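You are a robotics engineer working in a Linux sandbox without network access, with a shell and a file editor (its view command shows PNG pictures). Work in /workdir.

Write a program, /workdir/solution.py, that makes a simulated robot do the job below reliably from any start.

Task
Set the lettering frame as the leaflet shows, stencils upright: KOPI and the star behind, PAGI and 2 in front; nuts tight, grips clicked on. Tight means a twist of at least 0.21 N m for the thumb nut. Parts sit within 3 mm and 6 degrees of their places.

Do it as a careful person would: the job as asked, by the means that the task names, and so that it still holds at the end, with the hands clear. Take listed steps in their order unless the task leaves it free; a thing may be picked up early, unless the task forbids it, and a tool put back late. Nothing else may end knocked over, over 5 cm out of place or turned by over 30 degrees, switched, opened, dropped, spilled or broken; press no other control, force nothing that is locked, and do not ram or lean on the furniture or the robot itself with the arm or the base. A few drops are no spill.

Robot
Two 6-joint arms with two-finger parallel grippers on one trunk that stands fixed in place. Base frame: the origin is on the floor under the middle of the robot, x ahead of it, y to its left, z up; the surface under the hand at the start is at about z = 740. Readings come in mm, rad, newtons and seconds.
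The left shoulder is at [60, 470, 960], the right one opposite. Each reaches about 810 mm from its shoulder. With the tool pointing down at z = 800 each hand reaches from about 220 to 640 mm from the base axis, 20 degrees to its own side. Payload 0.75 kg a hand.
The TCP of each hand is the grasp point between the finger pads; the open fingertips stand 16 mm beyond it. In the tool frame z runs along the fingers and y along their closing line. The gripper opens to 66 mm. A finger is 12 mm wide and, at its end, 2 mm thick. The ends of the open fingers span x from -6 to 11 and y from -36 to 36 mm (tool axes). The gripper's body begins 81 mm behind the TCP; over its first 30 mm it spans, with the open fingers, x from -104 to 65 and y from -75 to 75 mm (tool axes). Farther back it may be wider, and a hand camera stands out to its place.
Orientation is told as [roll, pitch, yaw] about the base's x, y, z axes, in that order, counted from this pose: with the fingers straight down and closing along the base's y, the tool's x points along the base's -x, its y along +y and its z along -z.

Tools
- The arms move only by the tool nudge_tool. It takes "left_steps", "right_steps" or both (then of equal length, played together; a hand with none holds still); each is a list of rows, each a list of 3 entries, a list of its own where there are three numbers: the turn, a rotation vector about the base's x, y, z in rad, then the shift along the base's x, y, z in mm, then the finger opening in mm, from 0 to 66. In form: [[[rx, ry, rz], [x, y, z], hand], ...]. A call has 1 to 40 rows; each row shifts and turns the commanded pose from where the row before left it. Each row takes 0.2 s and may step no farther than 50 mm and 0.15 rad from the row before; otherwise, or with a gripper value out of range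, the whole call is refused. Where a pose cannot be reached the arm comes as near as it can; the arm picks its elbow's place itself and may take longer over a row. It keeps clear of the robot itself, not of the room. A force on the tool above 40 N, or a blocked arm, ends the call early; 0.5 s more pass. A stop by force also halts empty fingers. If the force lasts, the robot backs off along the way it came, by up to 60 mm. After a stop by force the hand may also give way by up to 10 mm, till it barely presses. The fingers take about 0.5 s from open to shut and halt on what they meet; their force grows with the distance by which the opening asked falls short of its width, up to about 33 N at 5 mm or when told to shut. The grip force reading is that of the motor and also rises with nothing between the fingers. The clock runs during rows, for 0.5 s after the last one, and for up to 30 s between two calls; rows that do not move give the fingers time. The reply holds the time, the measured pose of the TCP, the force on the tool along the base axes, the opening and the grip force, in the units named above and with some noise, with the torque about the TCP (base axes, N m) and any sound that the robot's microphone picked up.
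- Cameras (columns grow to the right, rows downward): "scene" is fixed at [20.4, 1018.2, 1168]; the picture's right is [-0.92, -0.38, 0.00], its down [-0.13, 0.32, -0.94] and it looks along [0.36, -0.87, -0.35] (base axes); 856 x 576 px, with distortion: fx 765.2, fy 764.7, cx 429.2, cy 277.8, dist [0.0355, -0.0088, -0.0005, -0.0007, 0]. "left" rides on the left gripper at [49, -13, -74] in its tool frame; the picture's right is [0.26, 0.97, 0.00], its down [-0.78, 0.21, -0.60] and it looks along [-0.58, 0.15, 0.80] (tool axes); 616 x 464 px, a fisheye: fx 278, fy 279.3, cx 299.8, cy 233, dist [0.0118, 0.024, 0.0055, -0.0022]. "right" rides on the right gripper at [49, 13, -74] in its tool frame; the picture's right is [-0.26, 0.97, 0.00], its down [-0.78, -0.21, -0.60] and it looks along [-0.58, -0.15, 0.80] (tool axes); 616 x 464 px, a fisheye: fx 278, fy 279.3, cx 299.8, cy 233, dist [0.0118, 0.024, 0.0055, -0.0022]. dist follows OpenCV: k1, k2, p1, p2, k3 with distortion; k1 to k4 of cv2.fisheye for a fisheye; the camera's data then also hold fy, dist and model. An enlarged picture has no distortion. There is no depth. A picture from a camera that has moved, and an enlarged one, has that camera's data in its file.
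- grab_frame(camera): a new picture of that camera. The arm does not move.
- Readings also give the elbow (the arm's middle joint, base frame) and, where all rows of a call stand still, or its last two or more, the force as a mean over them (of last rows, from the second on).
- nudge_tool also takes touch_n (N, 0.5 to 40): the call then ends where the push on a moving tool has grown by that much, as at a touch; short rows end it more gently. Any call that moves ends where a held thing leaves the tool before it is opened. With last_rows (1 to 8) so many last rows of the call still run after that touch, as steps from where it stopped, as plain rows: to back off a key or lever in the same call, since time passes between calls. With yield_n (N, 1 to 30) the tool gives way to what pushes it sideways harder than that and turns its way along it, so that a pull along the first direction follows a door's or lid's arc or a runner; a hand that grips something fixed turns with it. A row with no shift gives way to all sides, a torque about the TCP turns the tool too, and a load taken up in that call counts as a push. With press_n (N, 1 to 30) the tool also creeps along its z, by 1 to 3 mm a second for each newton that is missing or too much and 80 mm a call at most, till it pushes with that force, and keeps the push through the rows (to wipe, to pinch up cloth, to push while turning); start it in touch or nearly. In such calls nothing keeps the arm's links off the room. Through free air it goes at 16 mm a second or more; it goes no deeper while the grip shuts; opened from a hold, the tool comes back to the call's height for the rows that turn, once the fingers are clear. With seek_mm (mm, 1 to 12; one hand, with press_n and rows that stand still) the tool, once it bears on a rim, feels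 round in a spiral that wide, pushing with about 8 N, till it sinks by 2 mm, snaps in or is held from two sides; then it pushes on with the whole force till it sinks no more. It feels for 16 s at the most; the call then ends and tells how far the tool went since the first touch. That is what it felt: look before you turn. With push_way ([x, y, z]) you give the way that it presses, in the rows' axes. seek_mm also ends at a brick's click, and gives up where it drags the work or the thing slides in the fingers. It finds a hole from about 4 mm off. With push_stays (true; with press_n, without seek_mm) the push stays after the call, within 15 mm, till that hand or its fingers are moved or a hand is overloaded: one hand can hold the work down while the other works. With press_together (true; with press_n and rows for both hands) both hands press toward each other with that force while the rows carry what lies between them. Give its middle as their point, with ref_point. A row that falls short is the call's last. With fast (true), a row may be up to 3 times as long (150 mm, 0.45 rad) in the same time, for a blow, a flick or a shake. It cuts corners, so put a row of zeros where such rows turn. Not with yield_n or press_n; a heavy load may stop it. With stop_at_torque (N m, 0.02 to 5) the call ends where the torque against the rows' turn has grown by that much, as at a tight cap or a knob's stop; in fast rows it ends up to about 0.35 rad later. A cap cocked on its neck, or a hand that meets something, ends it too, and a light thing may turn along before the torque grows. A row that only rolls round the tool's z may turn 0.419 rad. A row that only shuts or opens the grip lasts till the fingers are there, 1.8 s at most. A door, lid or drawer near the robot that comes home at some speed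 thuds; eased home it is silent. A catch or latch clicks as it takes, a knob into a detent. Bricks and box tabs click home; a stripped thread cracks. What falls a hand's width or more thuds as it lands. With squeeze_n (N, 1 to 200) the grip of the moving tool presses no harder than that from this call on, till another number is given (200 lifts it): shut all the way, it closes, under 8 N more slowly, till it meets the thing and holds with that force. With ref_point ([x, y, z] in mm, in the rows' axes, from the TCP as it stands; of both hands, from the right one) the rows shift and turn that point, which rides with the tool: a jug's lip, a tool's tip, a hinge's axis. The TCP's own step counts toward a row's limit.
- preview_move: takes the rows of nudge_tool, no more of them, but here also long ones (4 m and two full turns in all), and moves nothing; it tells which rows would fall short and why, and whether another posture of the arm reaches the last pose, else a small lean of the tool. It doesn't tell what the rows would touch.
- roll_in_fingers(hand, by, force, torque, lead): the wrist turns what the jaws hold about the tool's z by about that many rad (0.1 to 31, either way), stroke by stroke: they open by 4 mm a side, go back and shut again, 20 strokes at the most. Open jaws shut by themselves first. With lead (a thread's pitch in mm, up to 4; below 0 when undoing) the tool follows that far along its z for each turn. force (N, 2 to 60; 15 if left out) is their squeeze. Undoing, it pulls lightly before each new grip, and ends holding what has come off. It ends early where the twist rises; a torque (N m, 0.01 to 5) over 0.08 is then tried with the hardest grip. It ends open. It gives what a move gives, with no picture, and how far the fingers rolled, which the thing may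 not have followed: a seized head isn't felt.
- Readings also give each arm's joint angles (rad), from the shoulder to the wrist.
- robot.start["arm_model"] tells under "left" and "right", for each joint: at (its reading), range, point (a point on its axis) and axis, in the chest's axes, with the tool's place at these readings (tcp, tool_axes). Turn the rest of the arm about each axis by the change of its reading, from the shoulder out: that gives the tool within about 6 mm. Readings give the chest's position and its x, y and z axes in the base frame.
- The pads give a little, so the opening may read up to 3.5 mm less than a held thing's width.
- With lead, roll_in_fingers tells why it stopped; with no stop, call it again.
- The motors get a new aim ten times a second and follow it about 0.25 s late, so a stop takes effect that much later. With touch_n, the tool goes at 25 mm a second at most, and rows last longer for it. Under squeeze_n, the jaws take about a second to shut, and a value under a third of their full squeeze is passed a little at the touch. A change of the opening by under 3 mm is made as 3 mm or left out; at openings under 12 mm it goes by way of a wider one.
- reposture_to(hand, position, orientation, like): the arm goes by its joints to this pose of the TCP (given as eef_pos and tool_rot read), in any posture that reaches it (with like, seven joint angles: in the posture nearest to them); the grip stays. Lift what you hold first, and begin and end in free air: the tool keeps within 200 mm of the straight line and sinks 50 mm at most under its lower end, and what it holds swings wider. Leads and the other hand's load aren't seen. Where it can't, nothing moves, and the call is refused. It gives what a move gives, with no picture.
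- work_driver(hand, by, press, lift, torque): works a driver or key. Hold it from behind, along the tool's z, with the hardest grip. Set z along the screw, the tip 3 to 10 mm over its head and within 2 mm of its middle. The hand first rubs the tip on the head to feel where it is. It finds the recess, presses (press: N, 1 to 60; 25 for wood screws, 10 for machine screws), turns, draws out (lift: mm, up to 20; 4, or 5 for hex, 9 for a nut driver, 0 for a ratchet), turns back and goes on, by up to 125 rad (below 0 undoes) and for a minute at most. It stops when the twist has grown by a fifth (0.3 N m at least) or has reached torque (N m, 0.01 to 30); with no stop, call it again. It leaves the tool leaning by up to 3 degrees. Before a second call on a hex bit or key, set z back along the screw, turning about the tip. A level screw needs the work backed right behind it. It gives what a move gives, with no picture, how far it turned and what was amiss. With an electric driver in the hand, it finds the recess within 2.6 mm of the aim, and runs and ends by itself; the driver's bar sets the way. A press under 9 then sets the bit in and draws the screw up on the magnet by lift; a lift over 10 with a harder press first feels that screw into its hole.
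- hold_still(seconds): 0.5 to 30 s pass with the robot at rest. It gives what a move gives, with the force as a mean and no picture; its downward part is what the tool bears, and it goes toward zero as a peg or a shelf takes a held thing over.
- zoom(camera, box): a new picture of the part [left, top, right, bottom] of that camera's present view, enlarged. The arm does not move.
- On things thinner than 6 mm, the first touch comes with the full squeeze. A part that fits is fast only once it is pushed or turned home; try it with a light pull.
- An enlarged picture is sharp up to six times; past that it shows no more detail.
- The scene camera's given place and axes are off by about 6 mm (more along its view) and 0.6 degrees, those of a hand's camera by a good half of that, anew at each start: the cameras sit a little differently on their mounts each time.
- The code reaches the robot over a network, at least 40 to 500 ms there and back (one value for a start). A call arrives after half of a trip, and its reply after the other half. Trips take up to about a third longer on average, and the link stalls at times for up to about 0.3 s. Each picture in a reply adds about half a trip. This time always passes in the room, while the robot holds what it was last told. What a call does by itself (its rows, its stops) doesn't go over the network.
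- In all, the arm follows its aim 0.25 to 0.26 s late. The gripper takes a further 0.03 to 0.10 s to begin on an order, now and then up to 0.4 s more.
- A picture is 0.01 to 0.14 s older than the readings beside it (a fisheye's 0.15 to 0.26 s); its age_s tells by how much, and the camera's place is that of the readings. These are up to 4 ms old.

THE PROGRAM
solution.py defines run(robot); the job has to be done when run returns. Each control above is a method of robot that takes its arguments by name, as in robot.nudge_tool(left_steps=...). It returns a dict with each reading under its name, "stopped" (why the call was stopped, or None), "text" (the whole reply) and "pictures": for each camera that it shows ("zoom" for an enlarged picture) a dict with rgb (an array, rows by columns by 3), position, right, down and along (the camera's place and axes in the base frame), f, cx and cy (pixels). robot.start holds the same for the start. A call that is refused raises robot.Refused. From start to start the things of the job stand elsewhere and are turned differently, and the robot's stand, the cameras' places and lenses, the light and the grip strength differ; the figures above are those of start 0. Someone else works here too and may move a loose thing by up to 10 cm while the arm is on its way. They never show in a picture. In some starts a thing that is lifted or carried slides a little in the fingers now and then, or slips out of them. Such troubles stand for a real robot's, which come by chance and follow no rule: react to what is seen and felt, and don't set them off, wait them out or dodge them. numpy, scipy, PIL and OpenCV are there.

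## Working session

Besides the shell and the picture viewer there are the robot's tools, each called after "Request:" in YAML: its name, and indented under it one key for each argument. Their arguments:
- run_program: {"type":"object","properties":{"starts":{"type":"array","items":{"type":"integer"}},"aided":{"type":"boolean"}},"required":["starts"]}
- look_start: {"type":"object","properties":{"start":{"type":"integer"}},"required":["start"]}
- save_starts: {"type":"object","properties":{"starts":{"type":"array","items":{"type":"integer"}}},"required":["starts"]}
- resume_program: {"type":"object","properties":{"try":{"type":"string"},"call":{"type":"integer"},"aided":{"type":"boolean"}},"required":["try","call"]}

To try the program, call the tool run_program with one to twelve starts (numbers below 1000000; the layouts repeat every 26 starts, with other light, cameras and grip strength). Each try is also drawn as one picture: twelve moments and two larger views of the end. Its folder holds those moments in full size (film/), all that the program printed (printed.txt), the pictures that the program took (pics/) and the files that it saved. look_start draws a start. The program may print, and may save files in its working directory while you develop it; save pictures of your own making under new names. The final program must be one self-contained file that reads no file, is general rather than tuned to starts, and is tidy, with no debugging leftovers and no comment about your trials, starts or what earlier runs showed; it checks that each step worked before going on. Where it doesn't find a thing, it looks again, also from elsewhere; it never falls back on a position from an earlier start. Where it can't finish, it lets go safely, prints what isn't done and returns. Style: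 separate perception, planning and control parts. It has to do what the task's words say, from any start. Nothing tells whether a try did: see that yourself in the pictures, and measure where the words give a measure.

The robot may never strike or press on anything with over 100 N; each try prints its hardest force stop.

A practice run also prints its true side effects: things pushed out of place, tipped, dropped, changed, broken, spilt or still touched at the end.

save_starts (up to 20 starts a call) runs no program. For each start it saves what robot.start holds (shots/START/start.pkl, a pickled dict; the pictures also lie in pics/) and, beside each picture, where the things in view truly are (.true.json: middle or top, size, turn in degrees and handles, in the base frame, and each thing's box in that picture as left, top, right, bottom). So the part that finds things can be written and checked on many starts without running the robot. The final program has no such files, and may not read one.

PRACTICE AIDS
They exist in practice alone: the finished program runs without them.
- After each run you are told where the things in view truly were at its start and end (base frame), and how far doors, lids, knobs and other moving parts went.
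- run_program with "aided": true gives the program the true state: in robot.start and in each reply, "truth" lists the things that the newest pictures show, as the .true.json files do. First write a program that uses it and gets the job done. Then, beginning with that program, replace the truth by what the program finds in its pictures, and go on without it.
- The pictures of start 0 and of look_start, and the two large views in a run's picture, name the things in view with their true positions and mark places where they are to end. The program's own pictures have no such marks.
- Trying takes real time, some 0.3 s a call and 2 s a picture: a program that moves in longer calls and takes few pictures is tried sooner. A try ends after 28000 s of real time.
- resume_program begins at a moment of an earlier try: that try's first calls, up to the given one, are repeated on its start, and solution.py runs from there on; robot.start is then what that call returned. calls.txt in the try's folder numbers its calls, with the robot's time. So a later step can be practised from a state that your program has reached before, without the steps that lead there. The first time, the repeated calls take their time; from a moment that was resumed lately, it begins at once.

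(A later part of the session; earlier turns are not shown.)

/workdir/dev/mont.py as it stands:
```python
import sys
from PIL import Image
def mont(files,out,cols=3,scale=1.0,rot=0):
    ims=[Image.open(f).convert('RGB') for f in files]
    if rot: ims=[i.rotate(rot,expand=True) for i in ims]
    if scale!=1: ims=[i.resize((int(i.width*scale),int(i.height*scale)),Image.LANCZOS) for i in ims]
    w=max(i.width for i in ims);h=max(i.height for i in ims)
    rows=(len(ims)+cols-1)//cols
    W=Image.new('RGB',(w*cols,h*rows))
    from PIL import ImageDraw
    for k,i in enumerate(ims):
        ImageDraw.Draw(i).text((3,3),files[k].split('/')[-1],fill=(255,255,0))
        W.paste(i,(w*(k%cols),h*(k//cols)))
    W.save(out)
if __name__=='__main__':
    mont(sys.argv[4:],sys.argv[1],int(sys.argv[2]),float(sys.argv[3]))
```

View /workdir/dev/a.png

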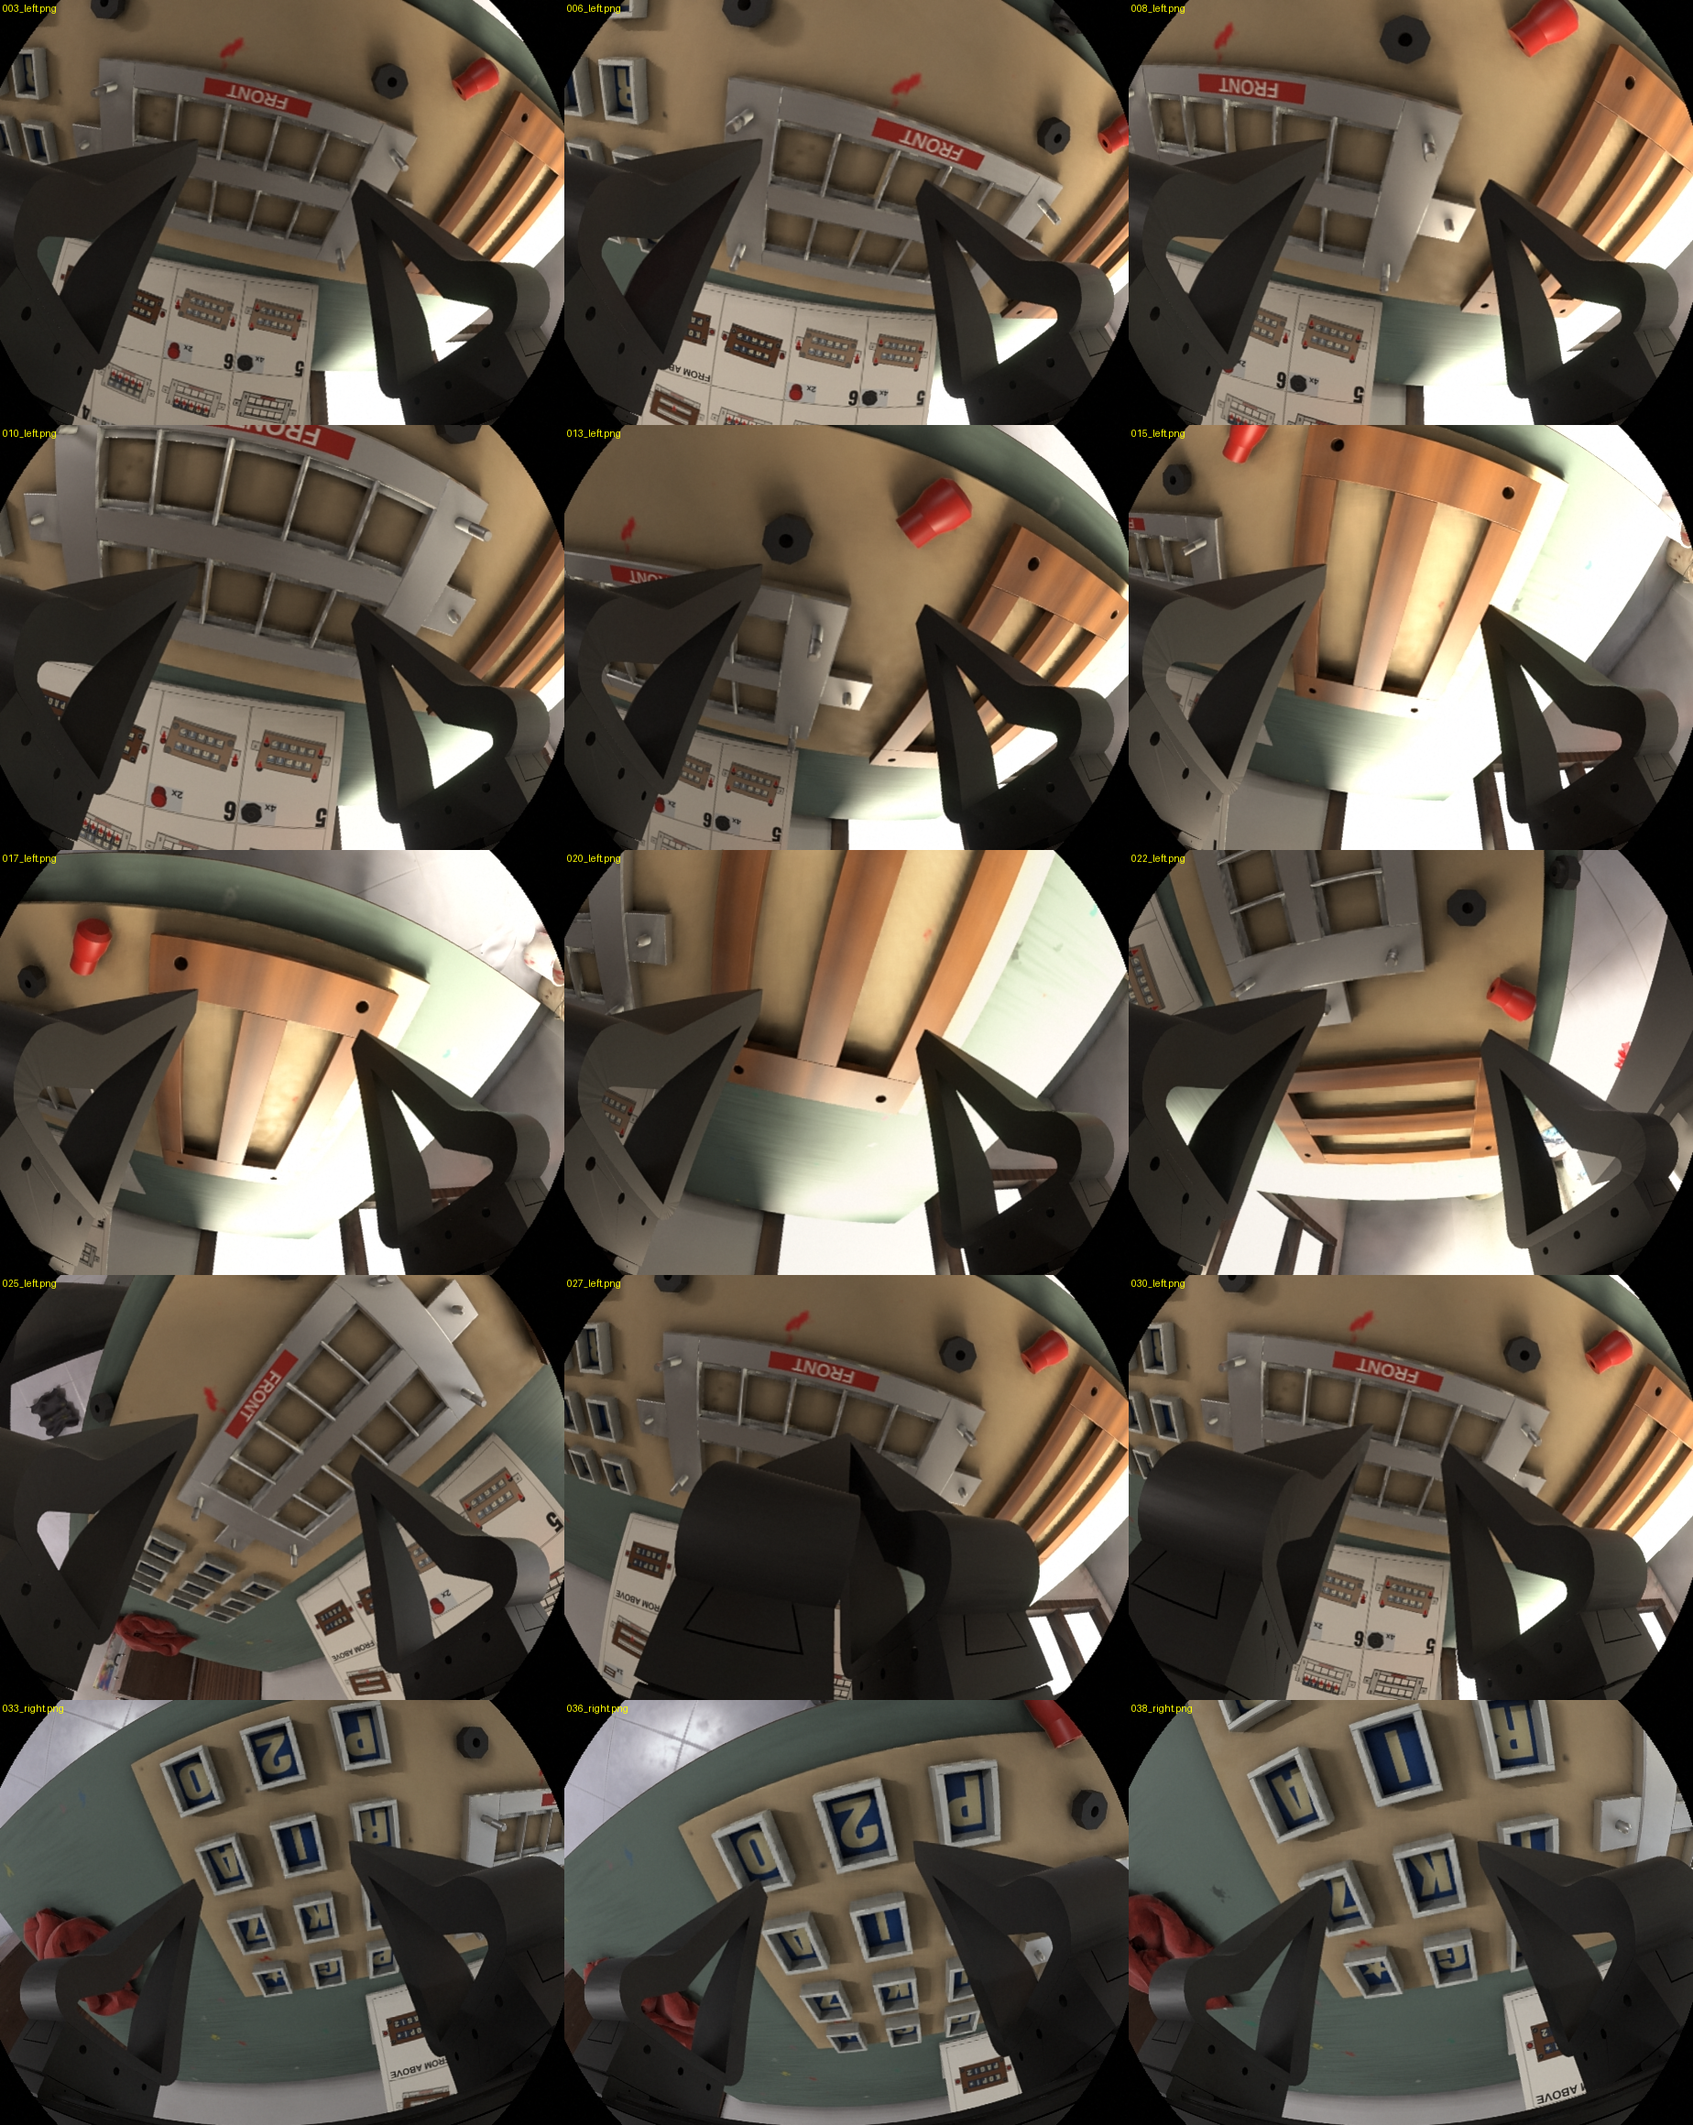

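```bash
cd /workdir; cat > dev/cam.py <<'E'
import numpy as np, cv2, json, pickle
from scipy.spatial.transform import Rotation as Rot
from PIL import Image
def load(path):
    d=json.load(open(path.replace('.png','.json')))
    d['rgb']=np.array(Image.open(path).convert('RGB'))
    return d
class Cam:
    def __init__(s,d):
        s.rgb=d['rgb'];s.p=np.array(d['position'],float)
        R=np.array([d['right'],d['down'],d['along']],float).T
        u,_,v=np.linalg.svd(R);s.R=u@v
        s.f=np.array([d['f'],d.get('fy',d['f'])],float);s.c=np.array([d['cx'],d['cy']],float)
        s.model=d.get('model');s.k=np.array(d.get('dist',[0]*5),float)
        s.p0=s.p.copy();s.R0=s.R.copy()
    def proj(s,P):
        Q=(np.asarray(P,float)-s.p)@s.R
        if s.model=='fisheye':
            r=np.hypot(Q[...,0],Q[...,1])+1e-9;t=np.arctan2(r,Q[...,2]);t2=t*t;k=s.k
            td=t*(1+t2*(k[0]+t2*(k[1]+t2*(k[2]+t2*k[3]))))
            return Q[...,:2]*(td/r)[...,None]*s.f+s.c
        x=Q[...,:2]/np.maximum(Q[...,2:],1e-3)
        if s.model:
            k=s.k;r2=(x*x).sum(-1);a=x[...,0];b=x[...,1];g=1+r2*(k[0]+r2*(k[1]+r2*k[4]))
            x=np.stack([a*g+2*k[2]*a*b+k[3]*(r2+2*a*a),b*g+k[2]*(r2+2*b*b)+2*k[3]*a*b],-1)
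        return x*s.f+s.c
    def ray(s,uv):
        x=(np.asarray(uv,float)-s.c)/s.f
        if s.model=='fisheye':
            td=np.linalg.norm(x,axis=-1)+1e-9;t=td.copy();k=s.k
            for _ in range(8):
                t2=t*t;t=td/(1+t2*(k[0]+t2*(k[1]+t2*(k[2]+t2*k[3]))))
            d=np.concatenate([x*(np.sin(t)/td)[...,None],np.cos(t)[...,None]],-1)
        else:
            if s.model:
                x0=x.copy();k=s.k
                for _ in range(8):
                    r2=(x*x).sum(-1)[...,None];x=x0/(1+r2*(k[0]+r2*k[1]))
            d=np.concatenate([x,np.ones_like(x[...,:1])],-1);d/=np.linalg.norm(d,axis=-1,keepdims=True)
        return d@s.R.T
    def hit(s,uv,z):
        d=s.ray(uv);return s.p+d*((z-s.p[2])/d[...,2])[...,None]
    def top(s,x0,x1,y0,y1,z,res):
        X,Y=np.meshgrid(np.arange(x1,x0,-res),np.arange(y1,y0,-res),indexing='ij')
        uv=s.proj(np.stack([X,Y,np.full_like(X,z,dtype=float)],-1)).astype(np.float32)
        return cv2.remap(s.rgb,uv[...,0],uv[...,1],cv2.INTER_CUBIC)
    def move(s,x):
        s.p=s.p+x[:3];s.R=Rot.from_rotvec(x[3:]).as_matrix()@s.R
def grid(im,x0,x1,y0,y1,res,step=20):
    im=im.copy()
    for x in range(int(np.ceil(x0/step)*step),int(x1),step):
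        r=int(round((x1-x)/res));im[r:r+1,::6]=(0,255,255);cv2.putText(im,str(x),(0,r),0,.4,(255,255,0))
    for y in range(int(np.ceil(y0/step)*step),int(y1),step):
        c=int(round((y1-y)/res));im[::6,c:c+1]=(0,255,255);cv2.putText(im,str(y),(c,10),0,.4,(255,255,0))
    return im
def save(im,f): Image.fromarray(im).save(f)
E
cat > /tmp/a.py <<'E'
import sys; sys.path.insert(0,'dev')
from cam import *
c=Cam(load('runs/003_start0/pics/002_zoom.png'))
a=grid(c.top(380,620,-20,400,764,.33),380,620,-20,400,.33)
c=Cam(load('runs/004_start0/pics/003_left.png'))
b=grid(c.top(380,620,-20,400,764,.33),380,620,-20,400,.33)
save(np.vstack([a,b]),'dev/a.png')
E
python3 /tmp/a.py
```

```text
(no output)
```

View /workdir/dev/a.png

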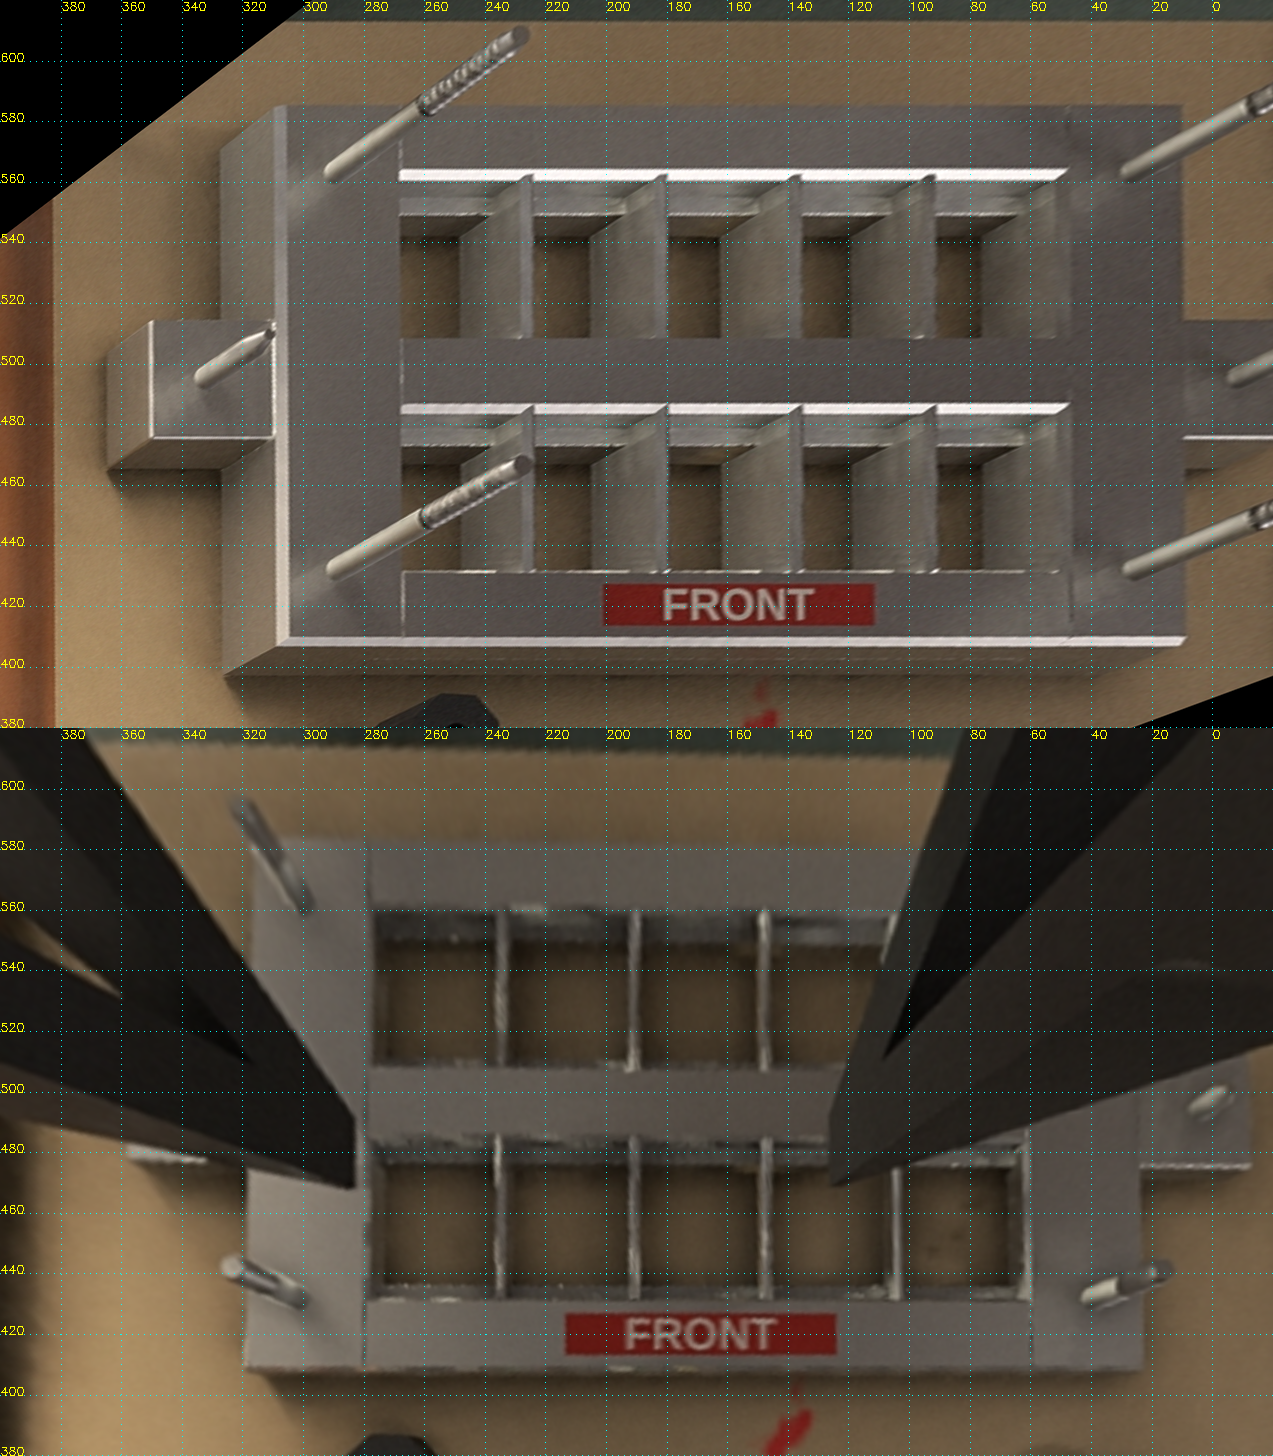

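```bash
cd /workdir; cat > dev/head0.py <<'E'
import numpy as np, pickle, time
from scipy.spatial.transform import Rotation as Rot
LOG=[]
class X:
    def __init__(s,robot):
        s.r=robot;st=dict(robot.start);s.last=st;s.st=st
        s.cmd={h:[np.array(st[h+'_eef_pos'],float),Rot.from_euler('xyz',st[h+'_tool_rot'])] for h in ('left','right')}
    def go(s,h,p,rv=(0,0,0),o=66,v=35,still=2,**kw):
        cmd=s.cmd
        p=np.array(p,float);R=rv if isinstance(rv,Rot) else Rot.from_rotvec(rv)
        d=p-cmd[h][0];w=(R*cmd[h][1].inv()).as_rotvec()
        n=int(max(np.linalg.norm(d)/v,np.linalg.norm(w)/.12))+1
        rows=[[list(w/n),list(d/n),o]]*n+[[[0,0,0],[0,0,0],o]]*still
        r=s.r.nudge_tool(**{h+'_steps':rows},**kw)
        cmd[h]=[p,R];s.last=r
        print(h,p,'->',r[h+'_eef_pos'],r[h+'_tool_rot'],r[h+'_contact_force'],r['stopped'],'t',r['time'])
        return r
    def pic(s,h,box=None):
        r=s.r.grab_frame(camera=h) if box is None else s.r.zoom(camera=h,box=[int(b) for b in box])
        p=list(r['pictures'].values())[0]
        LOG.append(dict(h=h,pic=p,read={k:v for k,v in s.last.items() if k!='pictures'}))
    def at(s,P,mm):
        c=s.st['pictures']['scene'];q=np.array([c['right'],c['down'],c['along']])@(np.array(P)-c['position'])
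        u=q[0]/q[2]*c['f']+c['cx'];v=q[1]/q[2]*c['f']+c['cy'];w=max(mm/q[2]*c['f']/2,71)
        try: s.pic('scene',[max(0,u-w),max(0,v-w*.67),min(856,u+w),min(576,v+w*.67)])
        except s.r.Refused as e: print(e)
    def save(s): pickle.dump(LOG,open('log.pkl','wb'))
E
cat dev/head0.py > solution.py; cat >> solution.py <<'E'
def run(robot):
    x=X(robot)
    x.go('right',[250,-400,1050]);x.go('left',[300,350,1050])
    for P in [(450,20,770),(540,20,770),(360,10,770),(400,300,770),(347,-90,760),(290,90,750)]: x.at(P,150)
    x.at((496,165,760),380)
    for yaw,o in [(0,66),(-1.57,66),(-1.57,0),(0.8,30)]:
        x.go('right',[400,-200,860],(0,0,yaw),o);x.at((400,-200,950),420);x.at((400,-200,870),150);x.pic('right')
    x.save()
E
```

```text
(no output)
```

Request:
run_program:
  starts: [1]

```text
start 1: the program ran to its end; ended at 21 s after 25 calls; force stops 0; side effects: none; picture: runs/006_start1/film.png
truly, at the start (base frame, mm): letter k stencil middle [513.0, -162.0, 760.0], turned -90.0 degrees; letter o stencil middle [347.0, -234.0, 760.0], turned -90.0 degrees; letter p stencil middle [596.0, -90.0, 760.0], turned -90.0 degrees; letter i stencil middle [430.0, -162.0, 760.0], turned -90.0 degrees; star stencil middle [596.0, -234.0, 760.0], turned -90.0 degrees; letter p stencil middle [347.0, -90.0, 760.0], turned -90.0 degrees; letter a stencil middle [430.0, -234.0, 760.0], turned -90.0 degrees; letter g stencil middle [596.0, -162.0, 760.0], turned -90.0 degrees; letter i stencil middle [513.0, -77.0, 760.0], turned -44.0 degrees; number two stencil middle [332.0, -159.0, 760.0], turned 139.0 degrees; clamp plate middle [471.0, 485.0, 765.0], turned 0.0 degrees; thumb nut middle [320.0, 300.0, 760.0], turned 149.0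 degrees; thumb nut middle [353.0, 167.0, 760.0], turned 69.0 degrees; thumb nut middle [289.0, 139.0, 754.0], turned -90.0 degrees; thumb nut middle [295.0, 46.0, 752.0], turned 101.0 degrees; lifting grip middle [376.0, 324.0, 765.0], turned -23.0 degrees
truly, at the end (base frame, mm): letter k stencil middle [513.0, -162.0, 760.0], turned -90.0 degrees; letter o stencil middle [347.0, -234.0, 760.0], turned -90.0 degrees; letter p stencil middle [596.0, -90.0, 760.0], turned -90.0 degrees; letter i stencil middle [430.0, -162.0, 760.0], turned -90.0 degrees; star stencil middle [596.0, -234.0, 760.0], turned -90.0 degrees; letter p stencil middle [347.0, -90.0, 760.0], turned -90.0 degrees; letter a stencil middle [430.0, -234.0, 760.0], turned -90.0 degrees; letter g stencil middle [596.0, -162.0, 760.0], turned -90.0 degrees; letter i stencil middle [513.0, -77.0, 760.0], turned -44.0 degrees; number two stencil middle [332.0, -159.0, 760.0], turned 139.0 degrees; clamp plate middle [471.0, 485.0, 765.0], turned 0.0 degrees; thumb nut middle [320.0, 300.0, 760.0], turned 149.0 degrees; thumb nut middle [353.0, 167.0, 760.0], turned 69.0 degrees; thumb nut middle [289.0, 139.0, 754.0], turned -90.0 degrees; thumb nut middle [295.0, 46.0, 752.0], turned 101.0 degrees; lifting grip middle [376.0, 324.0, 765.0], turned -23.0 degrees
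right [ 250. -400. 1050.] -> [251.4, -398.1, 1055.3] [0.008, -0.003, 0.002] [3.4, 1.7, 1.8] None t 2.8
left [ 300.  350. 1050.] -> [301.5, 347.1, 1051.9] [-0.004, -0.002, -0.004] [5.0, -3.2, 2.3] None t 5.0
right [ 400. -200.  860.] -> [395.7, -203.4, 862.0] [0.003, 0.005, 0.001] [-4.3, -3.9, 0.9] None t 8.8
right [ 400. -200.  860.] -> [397.6, -203.4, 862.0] [0.002, -0.024, -1.569] [-5.0, -4.6, -0.3] None t 12.9
right [ 400. -200.  860.] -> [397.4, -203.3, 862.2] [0.002, -0.026, -1.571] [-3.6, -1.5, 0.6] None t 14.9
right [ 400. -200.  860.] -> [396.2, -201.6, 860.6] [0.019, 0.007, 0.799] [-4.3, -3.1, -0.2] None t 20.3
```

```bash
cd /workdir; P=runs/006_start1/pics; L=($(ls $P/*_zoom.png)); python3 dev/mont.py dev/a.png 2 0.9 ${L[0]} ${L[1]} ${L[2]} ${L[5]} ; python3 dev/mont.py dev/b.png 2 0.9 ${L[@]:7:6}
```

```text
(no output)
```

View /workdir/dev/a.png

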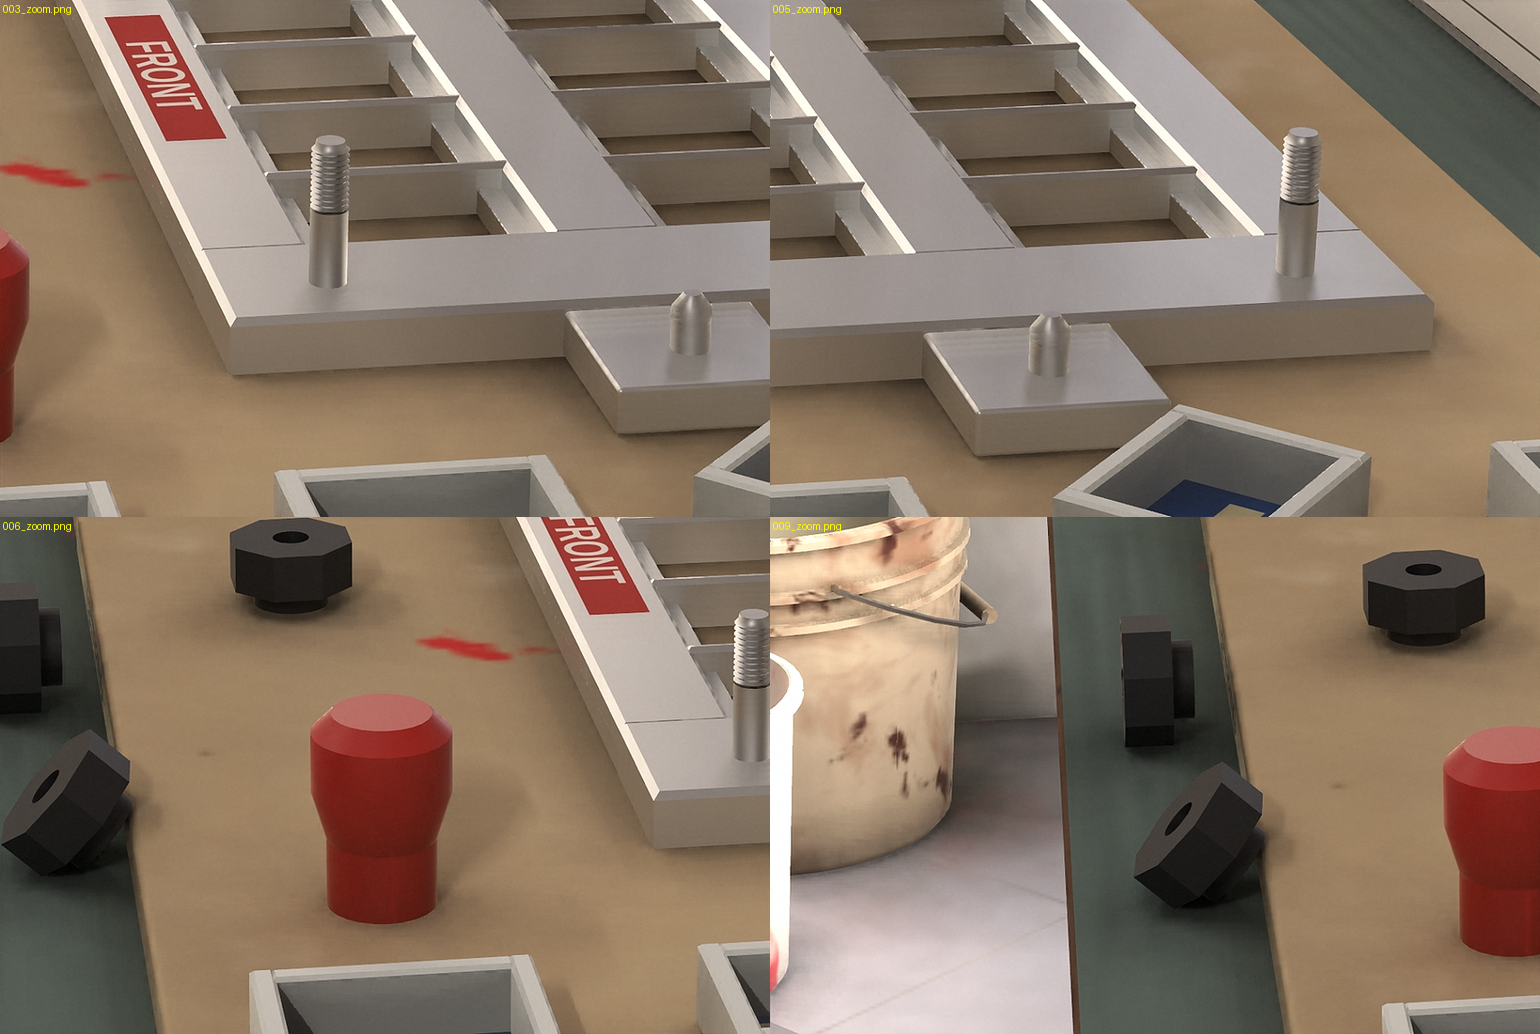

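View /workdir/dev/b.png

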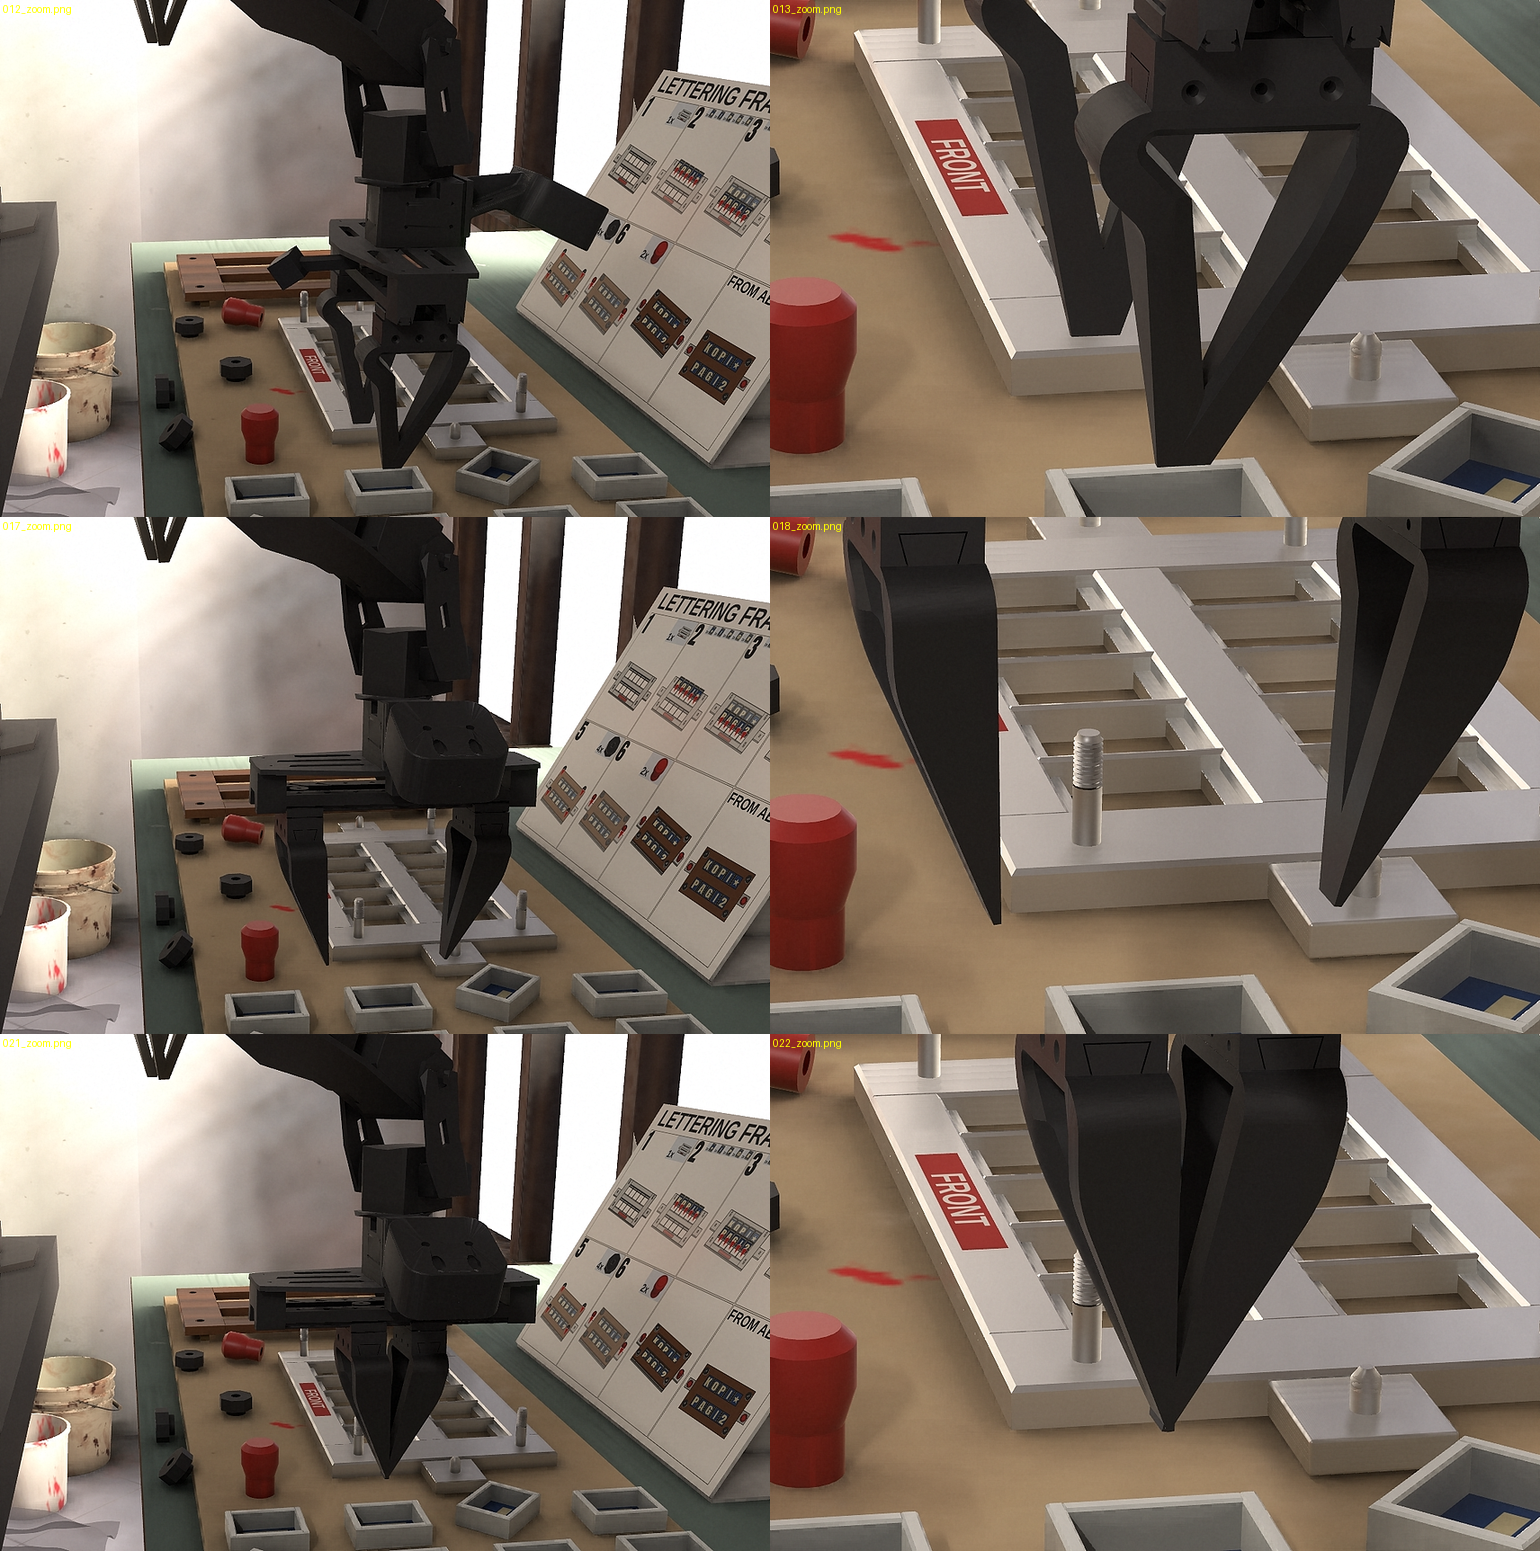

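```bash
cd /workdir; cat >> dev/cam.py <<'E'
def plane(c,O,U,V,u0,u1,v0,v1,res,step=5,gam=1.0):
    u,v=np.meshgrid(np.arange(u0,u1,res),np.arange(v1,v0,-res))
    uv=c.proj(np.array(O,float)+u[...,None]*np.array(U,float)+v[...,None]*np.array(V,float)).astype(np.float32)
    im=cv2.remap(c.rgb,uv[...,0],uv[...,1],cv2.INTER_CUBIC)
    im=(255*(im/255.)**gam).astype(np.uint8)
    for x in range(int(np.ceil(v0/step)*step),int(v1),step):
        r=int(round((v1-x)/res));im[r:r+1,::6]=(0,255,255);cv2.putText(im,str(x),(0,r),0,.4,(255,255,0))
    for y in range(int(np.ceil(u0/step)*step),int(u1),step):
        k=int(round((y-u0)/res));im[::6,k:k+1]=(0,255,255);cv2.putText(im,str(y),(k,10),0,.4,(255,255,0))
    return im
def hcat(L):
    h=max(a.shape[0] for a in L);return np.hstack([np.pad(a,((0,h-a.shape[0]),(0,0),(0,0))) for a in L])
def vcat(L):
    w=max(a.shape[1] for a in L);return np.vstack([np.pad(a,((0,0),(0,w-a.shape[1]),(0,0))) for a in L])
E
cat > /tmp/a.py <<'E'
import sys; sys.path.insert(0,'dev')
from cam import *
from scipy.optimize import least_squares
P='runs/006_start1/pics/'
C={k:Cam(load(P+f'{k:03d}_zoom.png')) for k in (3,5,6,9,10,12,13,17,18,22)}
print(C[3].p,C[3].R)
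s=1/.9
# stud bases (front-of-circle corrected by eye), frame corners
def H(k,u,v,z): return C[k].hit(np.array([u*s,v*s]),z).round(1)
print('stud near',H(3,328,280,764),'stud far',H(5,1296-770,269,764))
print('corner bottom near',H(3,232,373,752),'far',H(5,1432-770,349,752))
print('ear bottom',H(5,978-770,455,752),H(5,922-770,377,752))
print('knob foot',H(6,382,897-517,752),'nut',H(6,291,602-517,752))
x=H(3,328,280,764)
a=plane(C[3],x,(1,0,0),(0,0,1),-30,25,-15,45,.1)
x=H(5,1049-770,369,762);print('pin',x)
b=plane(C[5],x,(1,0,0),(0,0,1),-25,25,-15,25,.1)
x=H(6,382,897-517,752)
c=plane(C[6],x,(1,0,0),(0,0,1),-25,25,-10,50,.1)
x=C[9].hit(np.array([(1150-770)*s,(682-517)*s]),754);print(x)
d=plane(C[9],x,(1,0,0),(0,0,1),-20,20,-20,20,.08)
e=plane(C[3],(496,165,764),(1,0,0),(0,1,0),-100,10,-160,-20,.2,10)
f=plane(C[10],(496,165,764),(1,0,0),(0,1,0),-110,110,-210,210,.5,20)
save(vcat([hcat([a,b,c]),hcat([d,e,f])]),'dev/a.png')
a=plane(C[12],(395.7,-203.4,862),(-1,0,0),(0,0,1),-150,100,-30,230,.35,10,.6)
b=plane(C[13],(395.7,-203.4-33,862),(-1,0,0),(0,0,1),-50,40,-25,90,.15,5,.6)
c=plane(C[17],(397.6,-203.4,862),(1,0,0),(0,0,1),-100,100,-30,230,.35,10,.6)
d=plane(C[18],(397.6,-203.4,862),(1,0,0),(0,0,1),-70,70,-25,80,.15,5,.6)
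save(vcat([hcat([a,b]),hcat([c,d])]),'dev/b.png')
E
python3 /tmp/a.py
```

```text
[ 253.5 -766.2 1091.4] [[ 9.87961212e-01 -4.08942956e-02  1.49198860e-01]
 [-1.54701788e-01 -2.61118611e-01  9.52829695e-01]
 [-6.70018726e-06 -9.64440111e-01 -2.64301480e-01]]
stud near [439.2  26.8 764. ] stud far [572.4  24.8 764. ]
corner bottom near [415.2   9.2 752. ] far [595.9   5.5 752. ]
ear bottom [485.5 -32.2 752. ] [485.3   7.6 752. ]
knob foot [356.1  -7.3 752. ] nut [358.1 167.6 752. ]
pin [505.  -15.2 762. ]
[291.11649806 139.83962239 754.        ]
```

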